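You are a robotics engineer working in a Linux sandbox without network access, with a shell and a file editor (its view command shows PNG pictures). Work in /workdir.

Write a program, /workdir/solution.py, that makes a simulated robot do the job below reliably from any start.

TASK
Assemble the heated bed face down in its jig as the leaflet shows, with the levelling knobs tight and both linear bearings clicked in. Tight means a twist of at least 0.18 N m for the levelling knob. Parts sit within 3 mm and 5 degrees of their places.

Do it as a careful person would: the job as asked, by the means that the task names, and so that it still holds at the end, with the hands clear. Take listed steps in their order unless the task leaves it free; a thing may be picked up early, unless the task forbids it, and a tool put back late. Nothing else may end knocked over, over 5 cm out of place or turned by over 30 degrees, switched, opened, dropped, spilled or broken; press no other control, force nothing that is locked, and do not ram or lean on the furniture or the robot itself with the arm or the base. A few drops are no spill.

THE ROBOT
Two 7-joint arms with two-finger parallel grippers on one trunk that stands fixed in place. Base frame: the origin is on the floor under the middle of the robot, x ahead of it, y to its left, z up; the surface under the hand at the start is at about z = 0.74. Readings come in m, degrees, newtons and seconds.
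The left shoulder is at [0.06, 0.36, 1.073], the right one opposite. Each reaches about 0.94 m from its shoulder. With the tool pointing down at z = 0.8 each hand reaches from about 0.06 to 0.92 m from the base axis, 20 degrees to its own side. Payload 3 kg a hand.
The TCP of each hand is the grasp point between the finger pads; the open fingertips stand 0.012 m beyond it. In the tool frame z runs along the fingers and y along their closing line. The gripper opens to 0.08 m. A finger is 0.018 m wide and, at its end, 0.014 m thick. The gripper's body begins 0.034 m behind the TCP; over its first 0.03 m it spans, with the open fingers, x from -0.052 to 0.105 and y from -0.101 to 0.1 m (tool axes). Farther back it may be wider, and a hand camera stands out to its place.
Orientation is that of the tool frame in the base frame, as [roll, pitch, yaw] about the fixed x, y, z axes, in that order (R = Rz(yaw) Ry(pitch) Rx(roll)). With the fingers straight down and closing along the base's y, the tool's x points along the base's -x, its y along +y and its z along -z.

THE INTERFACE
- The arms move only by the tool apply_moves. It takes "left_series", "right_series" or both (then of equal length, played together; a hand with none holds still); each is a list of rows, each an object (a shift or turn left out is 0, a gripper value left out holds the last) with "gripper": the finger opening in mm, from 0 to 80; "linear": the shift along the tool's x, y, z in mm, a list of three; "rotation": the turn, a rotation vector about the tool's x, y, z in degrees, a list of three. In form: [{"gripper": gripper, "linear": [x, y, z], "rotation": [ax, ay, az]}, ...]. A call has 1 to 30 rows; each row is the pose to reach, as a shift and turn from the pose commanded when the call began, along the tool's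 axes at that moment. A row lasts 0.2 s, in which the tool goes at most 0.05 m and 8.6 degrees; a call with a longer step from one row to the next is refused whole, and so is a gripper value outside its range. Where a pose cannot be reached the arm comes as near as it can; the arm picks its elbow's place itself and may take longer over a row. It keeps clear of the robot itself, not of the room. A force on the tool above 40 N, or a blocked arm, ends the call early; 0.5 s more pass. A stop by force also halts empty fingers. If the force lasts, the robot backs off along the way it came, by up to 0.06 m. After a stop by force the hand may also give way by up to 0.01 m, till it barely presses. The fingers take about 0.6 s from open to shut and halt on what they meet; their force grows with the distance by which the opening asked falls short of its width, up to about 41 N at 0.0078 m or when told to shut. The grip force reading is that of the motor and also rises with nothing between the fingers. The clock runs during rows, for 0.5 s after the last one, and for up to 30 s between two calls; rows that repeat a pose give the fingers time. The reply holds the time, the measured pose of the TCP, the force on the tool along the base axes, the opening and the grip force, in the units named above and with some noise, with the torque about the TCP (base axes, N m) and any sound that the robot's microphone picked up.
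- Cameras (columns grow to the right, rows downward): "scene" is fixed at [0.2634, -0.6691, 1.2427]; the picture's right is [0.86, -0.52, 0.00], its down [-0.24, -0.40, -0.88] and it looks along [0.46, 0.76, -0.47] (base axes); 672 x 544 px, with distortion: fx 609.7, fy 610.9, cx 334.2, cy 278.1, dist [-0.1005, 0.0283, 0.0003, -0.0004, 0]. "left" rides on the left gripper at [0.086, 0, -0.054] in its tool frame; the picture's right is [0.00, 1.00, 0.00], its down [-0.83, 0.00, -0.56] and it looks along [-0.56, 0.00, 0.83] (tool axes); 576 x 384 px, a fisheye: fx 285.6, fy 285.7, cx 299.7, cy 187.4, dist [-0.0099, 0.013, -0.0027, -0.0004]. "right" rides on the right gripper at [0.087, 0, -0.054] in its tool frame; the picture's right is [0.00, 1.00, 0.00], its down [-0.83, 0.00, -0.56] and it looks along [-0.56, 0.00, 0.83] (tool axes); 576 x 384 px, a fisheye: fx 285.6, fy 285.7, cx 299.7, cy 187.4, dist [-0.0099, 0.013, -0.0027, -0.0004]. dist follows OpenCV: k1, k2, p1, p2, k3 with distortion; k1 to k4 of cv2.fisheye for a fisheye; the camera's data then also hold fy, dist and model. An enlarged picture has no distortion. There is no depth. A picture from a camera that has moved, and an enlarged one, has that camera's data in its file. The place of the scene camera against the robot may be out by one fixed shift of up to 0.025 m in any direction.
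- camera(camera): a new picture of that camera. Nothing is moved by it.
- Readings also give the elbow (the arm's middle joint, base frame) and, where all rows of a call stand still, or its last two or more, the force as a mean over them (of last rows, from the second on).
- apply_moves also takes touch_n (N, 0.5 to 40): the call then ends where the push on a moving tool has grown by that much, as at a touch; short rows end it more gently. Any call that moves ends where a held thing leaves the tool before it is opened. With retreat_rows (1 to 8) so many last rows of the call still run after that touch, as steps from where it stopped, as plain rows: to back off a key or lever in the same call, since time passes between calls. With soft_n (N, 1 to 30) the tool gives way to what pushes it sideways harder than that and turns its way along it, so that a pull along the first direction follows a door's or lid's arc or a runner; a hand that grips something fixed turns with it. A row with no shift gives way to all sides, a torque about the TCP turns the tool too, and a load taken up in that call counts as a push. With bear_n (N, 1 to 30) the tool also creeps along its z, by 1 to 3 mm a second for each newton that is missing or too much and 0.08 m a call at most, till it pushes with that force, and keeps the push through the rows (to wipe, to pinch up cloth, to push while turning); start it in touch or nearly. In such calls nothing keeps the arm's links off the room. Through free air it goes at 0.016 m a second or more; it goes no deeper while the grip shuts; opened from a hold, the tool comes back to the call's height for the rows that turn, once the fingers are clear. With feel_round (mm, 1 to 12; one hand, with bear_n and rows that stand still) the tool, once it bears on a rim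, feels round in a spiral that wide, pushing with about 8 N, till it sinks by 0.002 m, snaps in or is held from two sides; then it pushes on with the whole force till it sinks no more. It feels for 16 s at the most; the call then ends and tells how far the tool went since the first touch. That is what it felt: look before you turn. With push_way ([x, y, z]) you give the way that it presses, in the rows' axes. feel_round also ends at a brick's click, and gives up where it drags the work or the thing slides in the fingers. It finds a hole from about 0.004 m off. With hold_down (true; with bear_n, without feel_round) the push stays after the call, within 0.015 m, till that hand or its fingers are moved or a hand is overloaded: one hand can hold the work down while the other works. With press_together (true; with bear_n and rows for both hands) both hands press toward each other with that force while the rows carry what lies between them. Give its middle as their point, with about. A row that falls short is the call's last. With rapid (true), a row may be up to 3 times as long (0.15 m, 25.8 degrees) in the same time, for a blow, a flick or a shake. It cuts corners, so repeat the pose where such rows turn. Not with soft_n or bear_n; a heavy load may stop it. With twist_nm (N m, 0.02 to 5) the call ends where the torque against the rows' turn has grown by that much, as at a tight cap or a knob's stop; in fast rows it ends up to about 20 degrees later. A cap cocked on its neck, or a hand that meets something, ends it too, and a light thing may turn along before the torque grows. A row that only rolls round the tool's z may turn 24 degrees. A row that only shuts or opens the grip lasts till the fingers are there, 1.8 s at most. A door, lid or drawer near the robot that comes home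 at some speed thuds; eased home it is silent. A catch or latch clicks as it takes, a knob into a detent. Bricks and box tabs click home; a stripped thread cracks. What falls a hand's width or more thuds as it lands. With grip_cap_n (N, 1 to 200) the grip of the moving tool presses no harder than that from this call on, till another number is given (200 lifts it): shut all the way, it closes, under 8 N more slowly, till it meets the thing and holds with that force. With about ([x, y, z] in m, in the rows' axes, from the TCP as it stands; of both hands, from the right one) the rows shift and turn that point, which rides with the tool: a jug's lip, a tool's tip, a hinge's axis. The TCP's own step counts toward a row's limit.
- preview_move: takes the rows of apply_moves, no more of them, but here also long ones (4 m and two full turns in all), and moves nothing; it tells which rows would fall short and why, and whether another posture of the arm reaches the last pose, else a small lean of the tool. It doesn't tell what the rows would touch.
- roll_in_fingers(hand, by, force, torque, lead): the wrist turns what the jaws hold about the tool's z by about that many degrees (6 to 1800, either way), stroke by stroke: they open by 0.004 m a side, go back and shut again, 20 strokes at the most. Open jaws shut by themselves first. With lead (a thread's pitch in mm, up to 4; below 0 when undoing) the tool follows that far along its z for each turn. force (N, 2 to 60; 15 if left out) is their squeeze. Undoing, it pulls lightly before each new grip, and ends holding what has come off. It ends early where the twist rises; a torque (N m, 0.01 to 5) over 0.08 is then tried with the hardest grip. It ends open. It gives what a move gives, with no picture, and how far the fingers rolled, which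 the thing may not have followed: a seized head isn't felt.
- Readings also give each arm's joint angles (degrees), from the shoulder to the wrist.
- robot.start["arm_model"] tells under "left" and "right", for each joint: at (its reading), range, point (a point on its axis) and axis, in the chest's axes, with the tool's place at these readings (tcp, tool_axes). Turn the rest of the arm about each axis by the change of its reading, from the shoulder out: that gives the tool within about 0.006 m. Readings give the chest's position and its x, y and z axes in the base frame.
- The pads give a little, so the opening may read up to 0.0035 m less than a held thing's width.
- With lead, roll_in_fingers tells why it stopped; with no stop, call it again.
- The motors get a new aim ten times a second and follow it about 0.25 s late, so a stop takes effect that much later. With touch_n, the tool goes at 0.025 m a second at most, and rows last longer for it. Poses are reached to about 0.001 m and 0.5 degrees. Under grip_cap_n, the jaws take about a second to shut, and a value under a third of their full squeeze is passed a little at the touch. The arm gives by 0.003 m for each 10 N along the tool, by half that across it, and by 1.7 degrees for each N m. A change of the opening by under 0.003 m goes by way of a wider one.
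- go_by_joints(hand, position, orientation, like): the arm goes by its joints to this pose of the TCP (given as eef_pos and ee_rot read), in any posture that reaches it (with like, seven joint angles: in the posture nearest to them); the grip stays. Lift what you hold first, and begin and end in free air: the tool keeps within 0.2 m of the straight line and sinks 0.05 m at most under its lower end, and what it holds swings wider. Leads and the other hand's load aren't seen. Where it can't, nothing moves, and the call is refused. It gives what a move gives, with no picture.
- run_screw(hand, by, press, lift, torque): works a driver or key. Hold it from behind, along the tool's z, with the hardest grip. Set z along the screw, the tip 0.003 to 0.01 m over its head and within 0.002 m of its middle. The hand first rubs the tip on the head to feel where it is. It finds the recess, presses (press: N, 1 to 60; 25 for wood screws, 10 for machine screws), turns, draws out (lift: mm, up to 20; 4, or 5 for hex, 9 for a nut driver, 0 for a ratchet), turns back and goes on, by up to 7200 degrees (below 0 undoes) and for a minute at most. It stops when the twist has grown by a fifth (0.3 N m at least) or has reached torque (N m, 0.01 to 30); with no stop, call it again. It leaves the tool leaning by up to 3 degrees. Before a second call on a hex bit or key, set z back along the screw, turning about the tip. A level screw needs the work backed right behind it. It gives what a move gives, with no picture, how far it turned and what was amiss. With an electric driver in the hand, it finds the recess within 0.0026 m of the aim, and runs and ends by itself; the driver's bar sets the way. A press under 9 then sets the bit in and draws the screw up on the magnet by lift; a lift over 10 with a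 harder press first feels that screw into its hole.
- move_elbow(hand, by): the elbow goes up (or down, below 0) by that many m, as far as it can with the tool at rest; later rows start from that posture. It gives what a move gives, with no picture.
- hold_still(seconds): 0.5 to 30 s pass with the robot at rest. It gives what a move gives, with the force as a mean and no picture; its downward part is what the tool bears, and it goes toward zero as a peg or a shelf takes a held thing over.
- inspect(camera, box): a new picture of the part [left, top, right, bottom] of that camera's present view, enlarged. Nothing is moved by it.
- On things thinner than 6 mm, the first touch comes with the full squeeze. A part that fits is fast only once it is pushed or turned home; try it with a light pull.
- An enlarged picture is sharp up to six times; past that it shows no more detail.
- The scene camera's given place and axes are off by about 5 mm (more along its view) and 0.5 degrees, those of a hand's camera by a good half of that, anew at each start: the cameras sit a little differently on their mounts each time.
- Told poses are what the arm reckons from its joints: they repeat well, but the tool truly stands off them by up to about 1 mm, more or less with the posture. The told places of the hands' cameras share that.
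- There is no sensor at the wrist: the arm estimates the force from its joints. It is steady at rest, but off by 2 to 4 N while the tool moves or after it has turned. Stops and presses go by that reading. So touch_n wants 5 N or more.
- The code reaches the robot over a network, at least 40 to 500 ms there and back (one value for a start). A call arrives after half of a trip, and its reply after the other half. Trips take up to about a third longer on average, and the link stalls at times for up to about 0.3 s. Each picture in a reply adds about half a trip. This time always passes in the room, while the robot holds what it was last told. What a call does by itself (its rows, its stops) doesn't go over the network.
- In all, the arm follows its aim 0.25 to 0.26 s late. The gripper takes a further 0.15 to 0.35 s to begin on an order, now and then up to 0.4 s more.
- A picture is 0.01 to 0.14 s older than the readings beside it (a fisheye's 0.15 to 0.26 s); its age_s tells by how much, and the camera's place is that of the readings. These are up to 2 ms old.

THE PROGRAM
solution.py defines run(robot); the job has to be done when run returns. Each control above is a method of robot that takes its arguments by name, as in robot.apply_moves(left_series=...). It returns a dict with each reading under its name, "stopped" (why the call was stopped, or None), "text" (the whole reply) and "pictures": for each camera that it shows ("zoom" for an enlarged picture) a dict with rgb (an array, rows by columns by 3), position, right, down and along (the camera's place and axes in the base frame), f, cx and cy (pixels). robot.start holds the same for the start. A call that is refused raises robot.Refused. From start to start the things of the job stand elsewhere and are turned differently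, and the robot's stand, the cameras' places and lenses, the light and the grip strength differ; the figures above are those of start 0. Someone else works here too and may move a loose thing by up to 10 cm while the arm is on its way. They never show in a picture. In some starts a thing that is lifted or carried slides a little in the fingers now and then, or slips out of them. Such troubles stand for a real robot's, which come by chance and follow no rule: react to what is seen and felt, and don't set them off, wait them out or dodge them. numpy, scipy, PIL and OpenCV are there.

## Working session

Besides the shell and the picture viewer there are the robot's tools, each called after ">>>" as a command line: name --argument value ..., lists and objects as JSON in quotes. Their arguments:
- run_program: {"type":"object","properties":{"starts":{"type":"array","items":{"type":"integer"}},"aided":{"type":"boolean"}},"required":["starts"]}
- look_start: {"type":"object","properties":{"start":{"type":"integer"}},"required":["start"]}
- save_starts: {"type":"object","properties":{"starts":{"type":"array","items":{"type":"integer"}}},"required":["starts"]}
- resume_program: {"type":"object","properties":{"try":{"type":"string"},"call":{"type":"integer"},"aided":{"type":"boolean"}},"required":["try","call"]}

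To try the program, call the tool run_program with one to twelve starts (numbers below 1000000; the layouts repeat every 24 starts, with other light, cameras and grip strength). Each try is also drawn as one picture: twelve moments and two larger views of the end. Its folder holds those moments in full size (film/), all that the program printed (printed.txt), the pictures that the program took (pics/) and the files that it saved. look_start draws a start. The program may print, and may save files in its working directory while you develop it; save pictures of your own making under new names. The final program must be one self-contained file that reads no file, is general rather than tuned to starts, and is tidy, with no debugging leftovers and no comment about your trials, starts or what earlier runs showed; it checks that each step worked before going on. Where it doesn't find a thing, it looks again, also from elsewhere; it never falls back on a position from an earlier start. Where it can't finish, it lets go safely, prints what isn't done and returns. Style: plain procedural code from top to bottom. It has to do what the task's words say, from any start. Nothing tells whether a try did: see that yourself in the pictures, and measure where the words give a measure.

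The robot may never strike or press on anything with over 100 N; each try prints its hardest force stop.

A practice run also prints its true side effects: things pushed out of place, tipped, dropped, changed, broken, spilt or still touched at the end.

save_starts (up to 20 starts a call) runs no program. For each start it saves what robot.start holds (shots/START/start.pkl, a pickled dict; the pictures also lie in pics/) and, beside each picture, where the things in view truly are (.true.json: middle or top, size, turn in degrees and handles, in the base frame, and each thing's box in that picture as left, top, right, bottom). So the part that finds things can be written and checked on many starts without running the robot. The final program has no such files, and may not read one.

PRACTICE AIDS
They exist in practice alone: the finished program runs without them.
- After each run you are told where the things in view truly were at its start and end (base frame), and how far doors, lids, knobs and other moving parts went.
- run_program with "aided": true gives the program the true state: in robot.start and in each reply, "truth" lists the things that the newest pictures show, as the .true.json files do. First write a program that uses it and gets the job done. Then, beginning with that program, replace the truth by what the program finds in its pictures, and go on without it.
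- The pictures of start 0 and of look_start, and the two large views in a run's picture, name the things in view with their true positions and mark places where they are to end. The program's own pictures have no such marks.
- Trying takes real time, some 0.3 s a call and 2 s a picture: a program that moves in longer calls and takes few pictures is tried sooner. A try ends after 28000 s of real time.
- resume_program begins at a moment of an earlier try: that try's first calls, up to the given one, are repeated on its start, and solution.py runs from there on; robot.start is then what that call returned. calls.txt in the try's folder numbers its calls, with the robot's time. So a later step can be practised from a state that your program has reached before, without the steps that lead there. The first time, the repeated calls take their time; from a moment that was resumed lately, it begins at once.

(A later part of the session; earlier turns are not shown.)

```bash
cd /workdir && wc -l src/*.py dev/hook.py && cat src/a_geometry.py src/b_motion.py
```

```text
  220 src/a_geometry.py
  140 src/b_motion.py
  134 src/c_vision.py
  118 src/d_chart.py
  100 src/e_locate.py
  148 src/f_take.py
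  185 src/g_fit.py
   63 dev/hook.py
 1108 total
"""Assemble the heated bed in its jig, in the leaflet's order.

The hand cameras first chart the table from above. Each part is then picked out in that chart, located by fitting
the outline of a simple solid to a close picture, taken, measured again in the fingers, lowered into its place and
checked. A part that the fitting hand cannot take as it lies is first set down upright on a free spot.

Lengths are in mm and angles in degrees. A pose is a 4 x 4 matrix, in the base frame unless said otherwise.
"""
from itertools import product, takewhile
from operator import itemgetter
from types import SimpleNamespace

import cv2
import numpy as np
from numpy.linalg import inv, norm
from scipy.ndimage import gaussian_filter1d, maximum_filter, median_filter, minimum_filter1d
from scipy.spatial.transform import Rotation


# ---------------------------------------------------------------- poses and solids

def frame(at=(0, 0, 0), yaw=0.0, turn=(0, 0, 0)):
    """The pose at a point, turned by yaw about z and then by a rotation vector."""
    pose = np.eye(4)
    pose[:3, :3] = cv2.Rodrigues(np.radians(np.array(turn, float)))[0] @ cv2.Rodrigues(np.radians([0.0, 0.0, yaw]))[0]
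    pose[:3, 3] = at
    return pose


def apply(pose, points):
    return np.asarray(points, float) @ pose[:3, :3].T + pose[:3, 3]


def raised(pose, height):
    return frame((0, 0, height)) @ pose


def turn_of(pose):
    return Rotation.from_matrix(pose[:3, :3]).as_rotvec(degrees=True)


def heading(vector):
    return np.degrees(np.arctan2(vector[1], vector[0]))


def swing(start, end):
    """The shortest rotation vector that takes one unit vector to another."""
    axis = np.cross(start, end)
    return axis / (norm(axis) + 1e-12) * np.degrees(np.arctan2(norm(axis), np.dot(start, end)))


def tilt(pose):
    return np.degrees(np.arccos(np.clip(pose[2, 2], -1, 1)))


def gripping(point, yaw, lean=0.0):
    """The tool pose with the ends of the pads at a point. A lean above 0 lowers the camera's side of the hand."""
    return frame(point, yaw) @ frame(turn=(0, 180 - lean, 0)) @ frame((0, 0, -7))


def lattice(xs, ys, zs):
    return np.stack(np.meshgrid(xs, ys, zs, indexing='ij'), -1).reshape(-1, 3).astype(float)


def circle(radius, x=0.0, y=0.0, count=48):
    angle = np.arange(count) * 2 * np.pi / count
    return np.c_[x + radius * np.cos(angle), y + radius * np.sin(angle)]


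def rectangle(x0, x1, y0, y1, radius=0.0):
    """An anticlockwise loop from the corner (x1, y1) on; a rounded corner has seven points."""
    x0, x1, y0, y1 = x0 + radius, x1 - radius, y0 + radius, y1 - radius
    arc = np.linspace(0, np.pi / 2, 7 if radius else 1)
    return np.array([(x + radius * np.cos(angle), y + radius * np.sin(angle))
                     for k, (x, y) in enumerate([(x1, y1), (x0, y1), (x0, y0), (x1, y0)])
                     for angle in arc + k * np.pi / 2])


def prism(outer, z0, z1, holes=(), turn=(0, 0, 0), spacing=1.0):
    """A solid: its faces, and samples of its edges (point, direction, normals of the two faces that meet there)."""
    loops = [outer] + [hole[::-1] for hole in holes]
    ends = [[np.c_[loop, np.full(len(loop), z)] for loop in loops] for z in (z0, z1)]
    up = np.array([0.0, 0.0, 1.0])
    faces, edges = list(ends), []
    for low, high in zip(*ends):
        out = np.cross(low - np.roll(low, 1, 0), up)
        out /= norm(out, axis=1, keepdims=True)
        for i in range(len(low)):
            faces.append([[low[i - 1], low[i], high[i], high[i - 1]]])
            for a, b, other in ((low[i - 1], low[i], -up), (high[i - 1], high[i], up),
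                                (low[i - 1], high[i - 1], out[i - 1])):
                count = max(1, round(norm(b - a) / spacing))
                edges += [(a + (b - a) * (k + 0.5) / count, (b - a) / norm(b - a), out[i], other)
                          for k in range(count)]
    pose = frame(turn=turn)
    return SimpleNamespace(faces=[[apply(pose, loop) for loop in face] for face in faces], edges=apply(pose, edges))


def union(*solids):
    return SimpleNamespace(faces=[face for solid in solids for face in solid.faces],
                           edges=np.concatenate([solid.edges for solid in solids]))


def lowest(solid, pose):
    return apply(pose, solid.edges[:, 0])[:, 2].min()


def guide_solid():
    """Origin under the screw hole; the pin hole and the cable channel lie toward -x."""
    plate = rectangle(-36.7, 9, -8, 8, 3.2)
    return union(prism(plate, 0, 2.5, [circle(4.5, x, 0, 24) for x in (0, -18)]),
                 prism(plate, 2.5, 3, [circle(2.9, x, 0, 24) for x in (0, -18)]),
                 prism(rectangle(-36.7, -23.2, -8, 18.8), 0, 7.6),
                 prism(rectangle(-36.7, -33.7, -8, 18.8), 7.6, 14),
                 prism(rectangle(-26.2, -23.2, -8, 18.8), 7.6, 14))


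def carriage_solid():
    """The plate alone. Origin under its middle, x along the bearings."""
    bar = rectangle(60, 80, -80, 80, 9)
    half = np.r_[[[60, -50]], bar[14:], bar[:14], [[60, 50]]]
    plate = np.r_[half, -half]
    return union(prism(plate, 0, 2.5, [circle(4.5, x, y, 16) for x, y in SCREWS], spacing=2),
                 prism(plate, 2.5, 3, [circle(3, x, y, 16) for x, y in SCREWS], spacing=2))


def clips_solid():
    """The black bearing clips and the black block on the carriage."""
    boxes = [(13, 23, 25.2, 28.2, 14.5), (13, 23, 43.8, 46.8, 14.5), (23, 26, 25.4, 46.6, 9.5)]
    return union(prism(rectangle(-15, 15, -7, 7), 3, 19),
                 *[prism(rectangle(*sorted((u * x0, u * x1)), *sorted((v * y0, v * y1))), 3, top)
                   for (x0, x1, y0, y1, top), u, v in product(boxes, (-1, 1), (-1, 1))])


def knob_solid():
    lobed = circle(19.25 + 0.77 * np.cos(np.arange(96) * np.pi / 4), count=96)
    return union(prism(circle(7, count=24), 0, 3.4), prism(lobed, 3.4, 13))


def pads_solid(gap):
    """What a hand's camera sees of the two black finger pads, in the tool frame."""
    side = np.r_[rectangle(-8.7, 8.7, -9, 12, 5)[:14], [[-8.7, -5.4], [8.7, -5.4]]]
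    front = np.r_[side[:7], [[8.6, -5.4], [8.7, -5.4]]]
    return union(*[prism(loop, start, start + thick, turn=(90, 0, 0))
                   for loop, thick in ((side, 7.5), (front, 9.5)) for start in (gap / 2, -gap / 2 - thick)])


def hand_solid(gap):
    """The fingers and the lower edge of the gripper's body, slightly oversize, in the tool frame."""
    finger = np.array([(-12.5, 0), (6, 0), (6, 6), (26, 14), (26, 9), (36, 9), (36, 30), (26, 28), (-12.5, 15)])
    finger = finger + (0, gap / 2 - 0.4)
    return union(prism(finger, -9.5, 9.5, turn=(0, 90, 0), spacing=99),
                 prism(finger[::-1] * (1, -1), -9.5, 9.5, turn=(0, 90, 0), spacing=99),
                 *[prism(rectangle(-20, 0, y, y + 40), -45, -32, spacing=99) for y in range(-100, 100, 40)])


def hand_points(gap):
    """The points of the fingertips, the gripper's body and the camera that would touch something first."""
    across = np.linspace(-101, 101, 11)
    return np.r_[lattice([-9, -3, 3, 9], np.outer((-1, 1), gap / 2 + np.array([-2, 2, 6, 10, 14])).ravel(), [12]),
                 lattice([-25, 25], across, [-34]), lattice([-53, 35], across, [-46]),
                 lattice([70, 103], [-20, 0, 20], [-52])]


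# ---------------------------------------------------------------- the robot, the bed and the parts

TABLE = 740.0
CRUISE = TABLE + 72                             # a height of the TCP at which a held part clears the assembly
SIDE = {'left': 1, 'right': -1}
OTHER = {'left': 'right', 'right': 'left'}
SHOULDER = {'left': np.array([60.0, 360.0, 1073.0]), 'right': np.array([60.0, -360.0, 1073.0])}
DOWN = frame(turn=(0, 180, 0))                  # fingers down, camera toward the robot
MOUNT = frame((86, 0, -54), 90, (0, -34.2, 0))  # a hand's camera in its tool frame, before calibration
UP = np.array([0.0, 0.0, 1.0])

# The bed's frame lies on the table under its middle, with x toward the leaflet. The first screw has the pin beside it.
SCREWS = [(70, -70), (70, 70), (-70, 70), (-70, -70)]
SCREW_TOP = 37.0
PITCH, THREAD = 0.8, 4.9    # the screws' pitch, and the height over its seat at which a knob meets the thread
TIGHT = 0.26                # N m; the twist that is asked for, and a margin for the error of the reading
BED = prism(rectangle(-90, 90, -90, 90), 2.9, 3, spacing=2)
BED.edges = BED.edges[abs(BED.edges[:, 0, :2]).min(1) < 54]     # the jig hides the corners

# A colour is (red - green, blue - green) over the brightness, in a picture balanced so that the table is neutral.
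GREY, TEAL = (-0.1, 0.29), (-0.55, 0.35)


def kind(name, solid, colour, middle, radius, grips, spins, rests, lean=0.0, tube=False):
    """A kind of part.

    grips lists (point, yaw, width) in the part's frame; it is fitted with the first one, at the given lean.
    spins tells how often it repeats in a turn about z, rests lists the turns in which it can lie besides upright.
    A tube is the same either way up, and the pads' grooves centre it.
    """
    twins = [frame(middle, 360 * k / spins, (flip, 0, 0)) @ frame(-np.array(middle))
             for flip in ((0, 180) if tube else (0,)) for k in range(spins)]
    return SimpleNamespace(name=name, solid=solid, colour=colour, middle=np.array(middle, float), radius=radius,
                           grips=grips, hold=gripping(*grips[0][:2], lean), twins=twins, rests=[(0, 0, 0)] + rests,
                           tube=tube)


GUIDE = kind('cable guide', guide_solid(), (1.1, 0.05), (-17, 3, 6), 28,
             [((-30, 14.2, 9.8), 90, 13.5), ((-30, 14.2, 9.8), -90, 13.5), ((-30, 5.4, 8), 0, 27),
              ((-30, 5.4, 8), 180, 27)], 1, [(90, 0, 0), (-90, 0, 0), (180, 0, 0), (0, -90, 0)], lean=6)
SHORT_SPACER = kind('short spacer', prism(circle(8), 0.3, 14.7), (-0.33, 1.0), (0, 0, 7.5), 11,
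                    [((0, 0, 8), 0, 16)], 24, [(90, 0, 0)], tube=True)
SPACER = kind('spacer', prism(circle(8), 0.3, 17.7), (0.7, -0.52), (0, 0, 9), 12,
              [((0, 0, 11), 0, 16)], 24, [(90, 0, 0)], tube=True)
CARRIAGE = kind('carriage', carriage_solid(), GREY, (0, 0, 3), 110, [((0, 0, 10), 0, 14)], 2, [])
KNOB = kind('knob', knob_solid(), (0.07, -0.72), (0, 0, 8), 21, [((0, 0, 7), 0, 39.5)], 12, [(180, 0, 0), (90, 0, 0)])
BEARING = kind('bearing', prism(circle(7.5), -22.3, 22.3, turn=(0, 90, 0)), (-0.08, 0.22), (0, 0, 0), 24,
               [((0, 0, -1.3), 0, 14.5)], 2, [])
CLIPS = clips_solid()
SEAL = prism(circle(6.3), -22.5, -22.4, turn=(0, 90, 0))    # the black end of a bearing that faces a gripping hand's camera

job = SimpleNamespace()     # the robot, its latest readings and what has been seen; filled by run()


class Unfinished(Exception):
    """The job cannot go on; the message tells why."""


# ---------------------------------------------------------------- moving

def send(control, **arguments):
    """Call one of the robot's controls and keep the readings and the sounds of its reply."""
    reply = getattr(job.robot, control)(**arguments)
    job.readings.update(reply)
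    job.heard += str(reply.get('heard', ''))
    return reply


def tool(hand):
    pose = frame(np.array(job.readings[hand + '_eef_pos']) * 1000)
    pose[:3, :3] = Rotation.from_euler('xyz', job.readings[hand + '_ee_rot'], degrees=True).as_matrix()
    return pose


def gap(hand):
    return job.readings[hand + '_finger_gap'] * 1000


def holding(hand):
    return gap(hand) > 2 and job.readings[hand + '_finger_force'] > 8


def lean_and_twist(hand, pose):
    """A tool pose's lean from the vertical (a rotation vector) and about the angle that it asks of the last joint."""
    lean = swing(-UP, pose[:3, 2])
    yaw = heading(-(frame(turn=-lean) @ pose)[:3, 0])
    return lean, (SIDE[hand] * (yaw - heading(pose[:3, 3] - SHOULDER[hand])) + 230) % 360 - 230


def strain(hand, pose):
    """How far the last joint is from the middle of its range, in right angles."""
    return abs(lean_and_twist(hand, pose)[1] + 50) / 90


def stretch(hand, pose):
    """The distance from the shoulder to the wrist's centre that a tool pose needs; 719 mm with a straight arm."""
    shoulder = apply(inv(pose), SHOULDER[hand])
    return np.hypot(norm(shoulder[:2]) - 88, shoulder[2] + 207)


def reachable(hand, pose):
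    out = (pose[:3, 3] - SHOULDER[hand])[:2]
    pointing_out = np.degrees(np.arcsin(pose[:2, 2] @ out / norm(out)))     # the sixth joint limits this
    return 240 < stretch(hand, pose) < 717 and strain(hand, pose) < 1.45 and pointing_out < (norm(out) - 310) / 6


def leeway(pose, points):
    """How far some points of the tool frame keep from the leaflets, which lean back from their feet."""
    x, y, z = apply(pose, points).T
    return (np.interp(y, GRID[0, :, 1], job.backdrop) + 0.55 * (z - TABLE) - x).min()


def path(hand, start, goal, step):
    """Tool poses along a straight line, gentle at both ends, turning the way that the last joint allows."""
    (lean0, twist0), (lean1, twist1) = lean_and_twist(hand, start), lean_and_twist(hand, goal)
    yaw0 = heading(start[:3, 3] - SHOULDER[hand]) + SIDE[hand] * twist0
    yaw1 = heading(goal[:3, 3] - SHOULDER[hand]) + SIDE[hand] * twist1
    shift = goal[:3, 3] - start[:3, 3]
    count = int(max(norm(shift) / step, np.hypot(yaw1 - yaw0, norm(lean1 - lean0)) / 7) + 0.9)
    shares = np.append(np.arange(0.5, count) / count, 1) if count else []
    return [frame(start[:3, 3] + s * shift, yaw0 + s * (yaw1 - yaw0), lean0 + s * (lean1 - lean0)) @ DOWN
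            for s in shares]


def play(hand, steps, **options):
    """Go through tool poses and finger openings. Tells whether nothing stopped the hand.

    The rows of a call count from the pose that was last commanded, so that is kept as the hand's aim.
    """
    for first in range(0, len(steps), 30):
        start, rows = job.aim[hand], []
        for step in steps[first:first + 30]:
            if np.ndim(step):
                job.aim[hand] = step
            local = inv(start) @ job.aim[hand]
            rows.append(dict(linear=local[:3, 3].round(4).tolist(), rotation=turn_of(local).round(4).tolist()))
            if not np.ndim(step):
                rows[-1]['gripper'] = float(np.clip(step, 0, 80))
        reply = send('apply_moves', **{hand + '_series': rows}, **options)
        astray = inv(job.aim[hand]) @ tool(hand)
        if reply['stopped'] or 'out of reach' in reply['text'] or norm(astray[:3, 3]) > 15 or norm(turn_of(astray)) > 4:
            job.aim[hand] = tool(hand)
            return False
    return True


def fly(hand, *goals, step=40.0):
    """Go through free air from pose to pose. There the tool follows its aim, so the reading corrects the aim."""
    poses = [pose for start, goal in zip((tool(hand),) + goals, goals) for pose in path(hand, start, goal, step)]
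    poses.append(goals[-1])
    if not all(play(hand, poses[first:first + 24]) for first in range(0, len(poses), 24)):
        return False
    off = inv(goals[-1]) @ tool(hand)
    share = 1.0 if norm(off[:3, 3]) > 1.5 or norm(turn_of(off)) > 1 else 0.35
    job.aim[hand] = goals[-1] @ frame(share * off[:3, 3], turn=share * turn_of(off))
    return True


def creep(hand, goal, touch=10):
    """Go slowly to a tool pose. Tells whether the hand got there without touching anything."""
    return play(hand, path(hand, tool(hand), goal, 4.5) + [goal], touch_n=touch)


def cruising(pose):
    return raised(pose, max(0, CRUISE - pose[2, 3]))


def cross(hand, goal, load=None):
    """Go to a tool pose above all that lies on the table, drawing back from the leaflets where they are in the way."""
    points = hand_points(80) if load is None else np.r_[hand_points(80), load]
    start, end = cruising(tool(hand)), cruising(goal)
    for back in (0, 50, 100, 160):
        way = [start, frame((-back, 0, 0)) @ start, frame((-back, 0, 0)) @ end, end]
        poses = [pose for a, b in zip(way, way[1:]) for pose in path(hand, a, b, 20)]
        if all(leeway(pose, points) > 8 and stretch(hand, pose) < 718 for pose in poses):
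            break
    return fly(hand, *way, goal)


def park(hand):
    place = frame((380, 520 * SIDE[hand], 1000)) @ DOWN
    if norm((tool(hand) - place)[:3, 3]) > 20:
        cross(hand, place)


def travel(hand, goal, load=None):
    """Get the other hand out of the way and go to a tool pose, with a load given as points in the tool frame."""
    park(OTHER[hand])
    return cross(hand, goal, load)


def let_go(hand, height=55):
    """Take the push off, open a little, rise and open fully."""
    play(hand, [tool(hand), gap(hand) + 4.5])
    fly(hand, raised(job.aim[hand], height), step=14)
    play(hand, [80])
```

```bash
cd /workdir && cat src/c_vision.py src/d_chart.py
```

```text
# ---------------------------------------------------------------- pictures and outlines

def make_view(hand, picture):
    """A picture with its camera's pose and lens, its colours against the table's, and a mask of the hand in it."""
    balanced = cv2.GaussianBlur(np.float32(picture['rgb']), (0, 0), 0.7) / job.wood[hand]
    light = balanced.mean(2) + 0.05
    view = SimpleNamespace(eye=tool(hand) @ job.mount[hand], lens=picture, light=light,
                           colour=(balanced[..., ::2] - balanced[..., 1:2]) / light[..., None])
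    view.hidden = cv2.dilate(silhouette(view, hand_solid(gap(hand)), tool(hand)), np.ones((7, 7), np.uint8))
    return view


def look(hand):
    return make_view(hand, send('camera', camera=hand)['pictures'][hand])


def look_at(hand, point, radius):
    """An enlarged view of what lies within a radius of a point."""
    camera = SimpleNamespace(eye=tool(hand) @ job.mount[hand], lens=job.lens[hand])
    size = np.array(camera.lens['rgb'].shape[1::-1])
    centre = np.clip(project(camera, point), 10, size - 10)
    half = np.clip(camera.lens['f'] * radius / norm(point - camera.eye[:3, 3]), 45, 190)
    box = np.r_[np.maximum(centre - half, 0), np.minimum(centre + half, size)]
    return make_view(hand, send('inspect', camera=hand, box=[int(edge) for edge in box])['pictures']['zoom'])


def project(view, points):
    local, lens = apply(inv(view.eye), points), view.lens
    if lens.get('model') == 'fisheye':
        off = norm(local[..., :2], axis=-1, keepdims=True) + 1e-9
        angle = np.arctan2(off, local[..., 2:])
        flat = local[..., :2] / off * angle * np.polyval([*lens['dist'][::-1], 1], np.minimum(angle, 1.3) ** 2)
    else:
        flat = local[..., :2] / np.maximum(local[..., 2:], 1.0)
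    return flat * lens['f'] + (lens['cx'], lens['cy'])


def sample(image, pixels, outside=None):
    """The image's values at an array of pixels; beyond its border the given value, or else the border's own."""
    grid = np.float32(pixels).reshape(len(pixels), -1, 2)
    border = dict(borderMode=cv2.BORDER_REPLICATE) if outside is None else dict(borderValue=outside)
    return cv2.remap(image, grid, None, cv2.INTER_LINEAR, **border).reshape(pixels.shape[:-1] + image.shape[2:])


def likeness(view, colour):
    """About 1 where the view has that colour, 0 on the table and on other colours."""
    scaled = np.float32(colour) / np.dot(colour, colour)
    along, across = view.colour @ scaled, view.colour @ (scaled[::-1] * (1, -1))
    return np.float32(np.clip(np.minimum(along, 3 - along) - 2 * np.maximum(abs(across) - 0.2, 0), 0, 1))


def darkness(view):
    return np.float32(np.clip(-np.log(view.light + 0.1) / 1.5, 0, 1))


def silhouette(view, solid, pose):
    mask = np.zeros(view.light.shape, np.uint8)
    loops = [loop for face in solid.faces for loop in face]
    pixels = np.clip(project(view, apply(pose, np.concatenate(loops))), -1500, 2000)
    loops = iter(np.split(np.int32(np.round(pixels * 16)), np.cumsum([len(loop) for loop in loops])))
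    for face in solid.faces:
        cv2.fillPoly(mask, [next(loops) for _ in face], 1, shift=4)
    return mask


def outline(view, solid, pose):
    """The visible samples of a solid's outline: their points on the solid, their pixels and outward normals."""
    point, along, first, second = solid.edges.transpose(1, 0, 2)
    sight = point - apply(inv(pose), view.eye[:3, 3])
    rim = (sight * first).sum(1) * (sight * second).sum(1) < 0
    point, along, out = point[rim], along[rim], (first + second)[rim]
    pixel = project(view, apply(pose, point))
    normal = (project(view, apply(pose, point + 0.1 * along)) - pixel)[:, ::-1] * (1, -1)
    normal *= np.sign((normal * (project(view, apply(pose, point + 0.1 * out)) - pixel)).sum(1, keepdims=True))
    normal /= norm(normal, axis=1, keepdims=True) + 1e-12
    seen = (sample(silhouette(view, solid, pose), pixel + 2 * normal, 1) == 0) & (sample(view.hidden, pixel, 1) == 0)
    return point[seen], pixel[seen], normal[seen]


def find_steps(image, pixel, normal, span):
    """How far along each normal, within a span, the image drops most steeply, and by how much it drops."""
    stride = max(0.8, span / 6) / 3
    offset = np.arange(-span - 9 * stride, span + 9.1 * stride, stride)
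    profile = sample(image, pixel[:, None] + offset[:, None] * normal[:, None])
    drop, offset = -7.5 * gaussian_filter1d(profile, 3, axis=1, order=1)[:, 9:-9], offset[9:-9]
    peak = (drop[:, 1:-1] >= drop[:, :-2]) & (drop[:, 1:-1] > drop[:, 2:])
    rating = np.where(peak, drop[:, 1:-1], 0) * np.exp(-0.7 * (offset[1:-1] / span) ** 2)
    best = rating.argmax(1) + 1
    before, top, after = (drop[np.arange(len(pixel)), best + k] for k in (-1, 0, 1))
    fine = np.clip(0.5 * (before - after) / np.minimum(before - 2 * top + after, -1e-9), -0.5, 0.5)
    return offset[best] + fine * stride, np.where(rating.max(1) > 0, top, 0)


def fit(sights, solid, guess, axes, doubt, reach):
    """Shift and turn a solid till its outline lies on the edges of what is bright in some (view, image) pairs.

    doubt tells how far the guess may be off along and about the given axes, reach how far in pixels.
    Gives the pose and the share of the outline that found its edge.
    """
    change, doubt = np.zeros(6), np.array(doubt, float) + 1e-6

    def posed(by):
        return axes @ frame(by[:3], turn=by[3:]) @ inv(axes) @ guess

    for span in [s for s in (90, 60, 40, 24, 16, 10, 6, 4, 4) if s <= reach]:
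        found = []
        for view, image in sights:
            point, pixel, normal = outline(view, solid, posed(change))
            if len(point):
                moved = np.array([project(view, apply(posed(change + 0.01 * unit), point)) for unit in np.eye(6)])
                found.append((((moved - pixel) * normal).sum(2).T * 100, *find_steps(image, pixel, normal, span)))
        if not found:
            return guess, 0.0
        slope, miss, drop = (np.concatenate(column) for column in zip(*found))
        trust, step = np.clip((drop - 0.05) / 0.2, 0, 1), np.zeros(6)
        for scale in span * np.array([1, 0.6, 0.4, 0.3, 0.25, 0.25]):
            weighted = slope.T * trust / (1 + ((miss - slope @ step) / scale) ** 2) ** 2 * 400 / len(miss) / span ** 2
            step = np.linalg.solve(weighted @ slope + np.diag(doubt ** -2), weighted @ miss - change / doubt ** 2)
        change += step
    return posed(change), np.mean((abs(miss - slope @ step) < 2.5) & (trust > 0.1))


def calibrate(hand):
    """Correct the place of a hand's camera by where it sees the open finger pads."""
    pose = tool(hand)
    views = [look_at(hand, apply(pose, (0, side * (gap(hand) / 2 + 4), 3)), 22) for side in (-1, 1)]
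    for view in views:
        view.hidden[:] = 0
    sights = [(view, -np.log(np.maximum(view.light, 0.3))) for view in views]
    seen, share = fit(sights, pads_solid(gap(hand)), pose, pose, (4, 4, 4, 0, 0, 0), 90)
    if share > 0.45:
        job.mount[hand] = inv(seen) @ pose @ job.mount[hand]


# ---------------------------------------------------------------- the chart of the table

CELL = 2.0
GRID = lattice(np.arange(260, 1060, CELL), np.arange(-660, 760, CELL), [TABLE + 5]).reshape(400, -1, 3)
LOOKOUTS = [(400, 150), (690, 150), (690, 430), (400, 450)]     # for the left hand; mirrored for the right


def cells(points):
    """Where points lie in the chart, as pixels."""
    return (np.asarray(points)[..., 1::-1] - GRID[0, 0, 1::-1]) / CELL


def clutter(view):
    """0 on the bare table, 1 on anything else."""
    return np.float32(np.clip(np.maximum(norm(view.colour, axis=-1) / 0.08 - 1.2, 3.5 - 10 * view.light), 0, 1))


def blank_chart():
    """The table from above: its colours, how aslant each spot was seen, and votes on whether it is bare."""
    shape = GRID.shape[:2]
    return SimpleNamespace(colour=np.zeros(shape + (2,), np.float32), light=np.zeros(shape, np.float32),
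                           slant=np.full(shape, 2.0), bare=np.zeros(shape))


def paint_chart(view, unwanted):
    """Enter a view in the chart, leaving out some (solid, pose) pairs."""
    for solid, pose in unwanted:
        view.hidden |= cv2.dilate(silhouette(view, solid, pose), np.ones((11, 11), np.uint8))
    pixels, sight, chart = project(view, GRID), GRID - view.eye[:3, 3], job.chart
    seen = (sample(view.hidden, pixels, 1) == 0) & (sight @ view.eye[:3, 2] > 0.55 * norm(sight, axis=2))
    slant = norm(sight[..., :2], axis=2) / -sight[..., 2]
    fresh = seen & (slant < np.maximum(chart.slant, 0.9))
    chart.colour[fresh] = sample(view.colour, pixels)[fresh]
    chart.light[fresh] = sample(view.light, pixels)[fresh]
    chart.slant[fresh] = slant[fresh]
    chart.bare += (seen & (slant < 2)) * (0.6 - cv2.medianBlur(sample(clutter(view), pixels), 5))


def wipe_chart(view, part, pose):
    """Take a part off the chart, as a view has entered it."""
    mask = sample(silhouette(view, part.solid, pose), project(view, GRID), 0)
    mask = cv2.dilate(mask, cv2.getStructuringElement(cv2.MORPH_ELLIPSE, (5, 5))) > 0
    job.chart.colour[mask], job.chart.light[mask] = 0, 1


def survey():
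    """Chart the whole table, each time from other places, and calibrate a camera that still needs it."""
    job.chart, job.surveys = blank_chart(), job.surveys + 1
    shift = frame([(-30, -40, -40), (0, 0, 0), (30, 50, -20)][job.surveys % 3])
    for hand in ('right', 'left'):
        for x, y in LOOKOUTS[::-SIDE[hand]]:
            travel(hand, shift @ frame((x, y * SIDE[hand], 1000)) @ DOWN)
            if job.mount[hand] is MOUNT:
                calibrate(hand)
            paint_chart(look(hand), job.fitted)


def glance(hand, spot, height):
    """Look at a spot from as nearly above as the hand gets, and enter that view in the chart."""
    out = (spot - SHOULDER[hand]) * (1, 1, 0)
    for back in range(0, 400, 15):
        pose = frame((*(spot - back * out / norm(out))[:2], TABLE + height), heading(out)) @ DOWN
        if stretch(hand, pose) < 700 and leeway(pose, hand_points(80)) > 15:
            break
    travel(hand, pose)
    view = look(hand)
    paint_chart(view, job.fitted)
    return view


def stand_out(image, mask, margin):
    """For each place of a mask's centre, by how much the image is brighter under the mask than in a margin round it."""
    ring = cv2.dilate(mask, cv2.getStructuringElement(cv2.MORPH_ELLIPSE, (2 * margin + 1,) * 2)) - mask
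    kernel = mask / max(mask.sum(), 1) - 2 * ring / max(ring.sum(), 1)
    return cv2.filter2D(image, -1, np.float32(kernel), borderType=cv2.BORDER_REPLICATE)


def footprint(solid, pose, radius):
    """A solid that lies round the origin, as the chart would show it."""
    half = int(radius / CELL) + 8
    above = SimpleNamespace(eye=frame((0, 0, 1e4), 90, (0, 180, 0)), light=np.zeros((2 * half + 1,) * 2),
                            lens=dict(f=1e4 / CELL, cx=half, cy=half))
    return silhouette(above, solid, pose)


def spot_bed():
    """The bed's rough pose, by the four corners of its jig, or None."""
    corner = np.array([(106, 106), (62, 106), (62, 91), (91, 91), (91, 62), (106, 62)])
    jig = union(*[prism(corner, 0, 6, turn=(0, 0, yaw), spacing=99) for yaw in (0, 90, 180, 270)])
    yaws, teal = range(-12, 13, 2), likeness(job.chart, TEAL)
    scores = np.array([stand_out(teal, footprint(jig, frame(yaw=yaw), 130), 3) for yaw in yaws])
    k, row, column = np.unravel_index(scores.argmax(), scores.shape)
    return frame((*GRID[row, column, :2], TABLE), yaws[k]) if scores.max() > 0.15 else None


def spot_backdrop():
    """For each column of the chart, the x beyond the bed where the bare table ends for good: the foot of a leaflet."""
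    patches = cv2.connectedComponents(np.uint8((job.chart.bare > 0) | (GRID[..., 0] < job.bed[0, 3] + 110)))[1]
    bare = np.uint8(patches == patches[0, 0])
    bare[-1] = 0
    ahead = cv2.dilate(bare, np.ones((65, 1), np.uint8), anchor=(0, 0))
    return minimum_filter1d(median_filter(GRID[ahead.argmin(0), 0, 0], 61), 7)


def spot_parts(part):
    """The likely places of loose parts of a kind, as (score, point)."""
    image = likeness(job.chart, part.colour)
    off_bed = abs(apply(inv(job.bed), GRID))
    image *= off_bed[..., :2].max(2) > (93 if part in (CARRIAGE, BEARING) else 13 if part is SPACER else 0)
    if part is BEARING:     # its sides mirror the table, which leaves a narrow grey streak
        image = np.sqrt(cv2.morphologyEx(image, cv2.MORPH_TOPHAT, np.ones((11, 11), np.uint8)))
    turns = [frame(yaw=yaw) @ frame(-part.middle) for yaw in range(0, 360 // len(part.twins), 10)]
    score = np.max([stand_out(image, footprint(part.solid, turn, part.radius), 6) for turn in turns], axis=0)
    score *= (GRID[..., 0] < np.minimum(job.backdrop, 1020) - 4) & (off_bed[..., 1] < 510)
    peaks = np.argwhere((score == maximum_filter(score, part.radius)) & (score > 0.12))
    return [(score[row, column], GRID[row, column]) for row, column in peaks]
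```

```bash
cd /workdir && cat src/e_locate.py src/f_take.py
```

```text
# ---------------------------------------------------------------- locating things closely

def slide(view, image, solid, pose, limit):
    """Slide a solid on its level, within a limit, to where it best covers what is bright in an enlarged view.

    Gives a score and the pose.
    """
    image = cv2.resize(image, None, fx=0.25, fy=0.25, interpolation=cv2.INTER_AREA)
    lens = dict(f=view.lens['f'] / 4, cx=(view.lens['cx'] - 1.5) / 4, cy=(view.lens['cy'] - 1.5) / 4)
    small = SimpleNamespace(eye=view.eye, lens=lens, light=image)
    scores = stand_out(image, silhouette(small, solid, pose), 6)
    middle = apply(pose, solid.edges[:, 0].mean(0))
    shifts = lattice(*[np.linspace(-limit, limit, 61)] * 2, [0])
    scores = sample(scores, project(small, middle + shifts) - project(small, middle) + np.array(image.shape[::-1]) // 2)
    return scores.max(), frame(shifts[scores.argmax()]) @ pose


def floor_at(spot):
    """The height of the table, the bed or the fitted carriage, whichever is on top at a spot."""
    x, y, _ = abs(apply(inv(job.bed), spot))
    if any(solid is CARRIAGE.solid for solid, _ in job.fitted) and max(x, y) < 80 and (x < 50 or y > 60):
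        return TABLE + 24
    return TABLE + 3 * (max(x, y) < 90)


def match(view, part, spot):
    """The best of the ways in which a part may lie near a spot: its score and rough pose."""
    image, rated = likeness(view, part.colour), []
    for rest, yaw in product(part.rests, range(0, 360, 10)):
        pose = frame(spot, yaw) @ frame(turn=rest) @ frame(-part.middle)
        rated.append(slide(view, image, part.solid, raised(pose, floor_at(spot) - lowest(part.solid, pose)), 24))
    return max(rated, key=itemgetter(0))


def refine(views, part, guess, axes, doubt, reach):
    """Fit a part to some views; a bearing, whose sides mirror what is round it, by its black end."""
    if part is BEARING:
        return fit([(view, darkness(view)) for view in views], SEAL, guess, axes, doubt, reach)
    return fit([(view, likeness(view, part.colour)) for view in views], part.solid, guess, axes, doubt, reach)


def measure_loose(view, part, guess):
    """The pose of a loose part near a guess, or None. It lies flat, unless its outline shows otherwise."""
    if part is BEARING:
        guess = slide(view, darkness(view), SEAL, guess, 9)[1]
    axes = frame(apply(guess, SEAL.edges[:, 0].mean(0) if part is BEARING else part.middle))
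    pose, share = refine([view], part, guess, axes, (3, 3, 0.4, 0, 0, 8 * (not part.tube or tilt(guess) > 45)), 40)
    if share < 0.85:
        askew, better = refine([view], part, pose, axes, (4, 4, 5, 12, 12, 8), 40)
        pose, share = (askew, better) if better > share + 0.12 else (pose, share)
    return pose if share > 0.6 else None


def locate(hand, part, spot):
    """The pose of a loose part near a spot that a hand's camera has in view, or None."""
    view = look_at(hand, spot, part.radius + 28)
    score, rough = match(view, part, spot)
    if score < 0.15:
        return None
    return rough if part is BEARING else measure_loose(view, part, rough)


def measure_held(hand, part, held):
    """The pose of a held part in the tool frame, from a guess of it, or None."""
    pose = tool(hand) @ held
    spots = [((x, y, 3), 28) for x, y in SCREWS] if part is CARRIAGE else [(part.middle, part.radius + 12)]
    views = [look_at(hand, apply(pose, point), radius) for point, radius in spots]
    axes = tool(hand) @ frame((0, 0, 7))
    for doubt, reach in (((0.4 if part.tube else 2, 1, 2, 1, 3, 1), 40), ((5, 1.5, 5, 3, 15, 3), 90)):
        seen, share = refine(views, part, pose, axes, doubt, reach)
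        if share > 0.75:
            return inv(tool(hand)) @ seen
    return None


def measure_bed(hand):
    """Locate the bed anew by its four edges, since it has some play in its jig."""
    for yaw, height in ((-90, 150), (0, 170), (-45, 190)):
        travel(hand, job.bed @ frame((0, 0, height), yaw * SIDE[hand]) @ DOWN)
        views = [look_at(hand, apply(job.bed, (x, y, 3)), 45) for x, y in circle(88, count=4)]
        pose, share = fit([(view, -view.light) for view in views], BED, job.bed, job.bed, (5, 5, 2, 0, 0, 2), 40)
        if share > 0.5 and abs(pose[2, 3] - TABLE) < 2:
            job.bed = pose
            return
    raise Unfinished('the bed is not seen lying in its jig')


def seated(hand, part, seat):
    """Whether a hand's camera sees a part in its seat."""
    view = look_at(hand, apply(seat, part.middle), min(part.radius + 12, 62))
    doubt = (1, 1, 3, 2, 2, 10 if part is KNOB else 2)
    if part is CARRIAGE:
        pose, share = fit([(view, darkness(view))], CLIPS, seat, seat, doubt, 16)
    else:
        pose, share = refine([view], part, seat, seat, doubt, 24)
    off = inv(seat) @ pose
    askew = tilt(off) if len(part.twins) > 2 else norm(turn_of(off))
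    return share > 0.5 and norm(off[:3, 3]) < 2.2 and askew < 4


# ---------------------------------------------------------------- taking a part

LEANS = (0, 15, 32, -20, -35, -48)      # at the extremes the camera or the gripper's body is as low as the fingertips


def obstacles():
    """A chart of what the hand should not come down on; the bed's screws and what is on them count most."""
    image = clutter(job.chart)
    for x, y in SCREWS:
        image[norm(GRID - apply(job.bed, (x, y, 5)), axis=2) < 16] = 5
    return cv2.GaussianBlur(image, (0, 0), 1.0)


def crowding(image, pose, opening):
    points = apply(pose, hand_points(opening))
    return sample(image, cells(points), 1)[points[:, 2] < TABLE + 42].sum()


def righting(held):
    """The lean of the tool that brings a held part nearest to upright, and the tilt that is then left."""
    lean = np.clip(heading((-held[2, 2], -held[0, 2])), min(LEANS), max(LEANS))
    return lean, tilt(gripping((0, 0, 0), 0, lean) @ held)


def plan_grip(hand, fitter, part, pose):
    """The best grip of a hand on a part as it lies, or None.

    It is ready if the part can be fitted with it; otherwise it serves to bring the part nearer or to right it.
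    """
    image, floor, options = obstacles(), lowest(part.solid, pose), []
    for twin, (point, yaw, width), lean in product(part.twins, part.grips, LEANS):
        lying = pose @ twin
        across, contact = (lying @ gripping(point, yaw))[:3, 1], apply(lying, point)
        ready = hand == fitter and (point, yaw, width) == part.grips[0] and lean == 0 and tilt(lying) < 8
        grip = lying @ part.hold if ready else gripping(contact, heading(across) - 90, lean)
        points = hand_points(width + 10)
        grip = raised(grip, max(0, max(floor + 1, contact[2] - 6.5) - apply(grip, points)[:, 2].min()))
        if abs(across[2]) < 0.5 and reachable(hand, grip) and leeway(grip, points) > 3:
            x, y, z = apply(inv(grip) @ lying, part.solid.edges[:, 0]).T
            under_fingers = np.any((abs(x) < 9) & (z < 11) & (abs(abs(y) - width / 2 - 11) < 7))
            cost = (crowding(image, grip, width + 10) + 10 * under_fingers + 3 * (not ready) + 3 * abs(across[2])
                    + righting(inv(grip) @ lying)[1] / 6 + abs(lean) / 25 + strain(hand, grip) ** 2 / 2
                    + max(0, 15 - leeway(grip, points)) / 8 + max(0, stretch(hand, grip) - 705) / 10)
            options.append((cost, SimpleNamespace(pose=grip, held=inv(grip) @ lying, width=width, ready=ready)))
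    return min(options, key=itemgetter(0))[1] if options else None


def pick(hand, part, grip):
    """Look at a part once more from above a planned grip, take it and lift it. Tells whether it is held."""
    if not travel(hand, raised(grip.pose, max(58, 1.35 * part.radius))):
        return False
    pose = grip.pose @ grip.held
    pose = measure_loose(look_at(hand, apply(pose, part.middle), part.radius + 14), part, pose)
    if pose is None:
        return False
    goal = pose @ inv(grip.held)
    play(hand, [grip.width + 10])
    if fly(hand, raised(goal, 22)):
        creep(hand, goal)
    if norm((tool(hand) - goal)[:3, 3]) < 2.5:
        play(hand, [0])
        if abs(gap(hand) - grip.width) < 3.5 and fly(hand, cruising(raised(goal, 20)), step=20) and holding(hand):
            return True
    let_go(hand)
    return False


def plan_set_down(hand, fitter, part, held):
    """A tool pose that sets a held part down on a free spot, as upright as can be and handy for the fitter."""
    image, lean, options = obstacles(), righting(held)[0], []
    room = cv2.distanceTransform(np.uint8(image < 0.3), cv2.DIST_L2, 5) * CELL
    spots = lattice(range(400, 640, 20), range(-400, 401, 20), [TABLE + 10])
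    spots = spots[[all(handy(h, spot, 700) for h in (hand, fitter)) for spot in spots]]
    cramp = np.maximum(0, part.radius + 60 - sample(room, cells(spots))) / 6
    cramp += norm(spots - tool(hand)[:3, 3], axis=1) / 300
    for k, yaw in product(np.argsort(cramp)[:15], range(0, 360, 15)):
        pose = gripping(spots[k], yaw, lean)
        pose = raised(pose, TABLE - min(lowest(part.solid, pose @ held), apply(pose, hand_points(0))[:, 2].min() - 1))
        if reachable(hand, pose):
            awkward = min(strain(fitter, pose @ held @ twin @ part.hold) for twin in part.twins[:12])
            options.append((cramp[k] + crowding(image, pose, gap(hand) + 10) + strain(hand, pose) / 2
                            + 2 * awkward ** 2, pose))
    if not options:
        raise Unfinished(f'there is no free spot for the {part.name}')
    return min(options, key=itemgetter(0))[1]


def set_down(hand, fitter, part, held):
    """Set a held part down on a free spot, which is looked at from above first."""
    seen = measure_held(hand, part, held)
    held = held if seen is None else seen
    load = apply(held, part.solid.edges[::20, 0])
    for _ in range(3):
        goal = plan_set_down(hand, fitter, part, held)
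        if not travel(hand, cruising(goal), load):
            break
        paint_chart(look(hand), job.fitted + [(part.solid, tool(hand) @ held)])
        if sample(obstacles(), cells(apply(goal, load)), 1).max() < 0.5:
            break
    put_down(hand)


def put_down(hand):
    """Lower what a hand may hold till it rests, and let go."""
    if holding(hand):
        creep(hand, raised(job.aim[hand], TABLE - tool(hand)[2, 3]), 7)
    let_go(hand)


def handy(hand, spot, distance):
    return norm((spot - SHOULDER[hand])[:2]) < distance and spot[1] * SIDE[hand] > -190


def best_spot(part, fitter, misses):
    """The chart's most promising place for a part, given the places where taking one has failed, or None."""
    rated = [(min(score, 0.4) - 0.18 * sum(norm(spot - miss) < 20 for miss in misses), spot)
             for score, spot in spot_parts(part)]
    rated = [(score - norm(spot - SHOULDER[fitter]) / 5000, spot) for score, spot in rated if score > 0.1]
    return max(rated, key=itemgetter(0))[1] if rated else None


def take(fitter, part):
    """Get a part of a kind into the fitter's hand, in the grip for fitting it. Gives its pose in the tool frame."""
    misses, height = [], 85 + 0.9 * part.radius
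    for _ in range(20):
        spot = best_spot(part, fitter, misses)
        if spot is None:
            survey()
            misses = []
            continue
        nearer = min(SIDE, key=lambda h: norm(spot - SHOULDER[h]))
        hand = fitter if handy(fitter, spot, 780) else nearer
        view = glance(hand, spot, height)
        pose = locate(hand, part, spot)
        misses.append(spot)
        if pose is None:
            continue
        wipe_chart(view, part, pose)
        grip = plan_grip(hand, fitter, part, pose)
        if grip and pick(hand, part, grip):
            if grip.ready:
                return grip.held
            set_down(hand, fitter, part, grip.held)
            misses.pop()
        glance(hand, tool(hand)[:3, 3] if grip else spot, height)
    raise Unfinished(f'no {part.name} could be found and taken')
```

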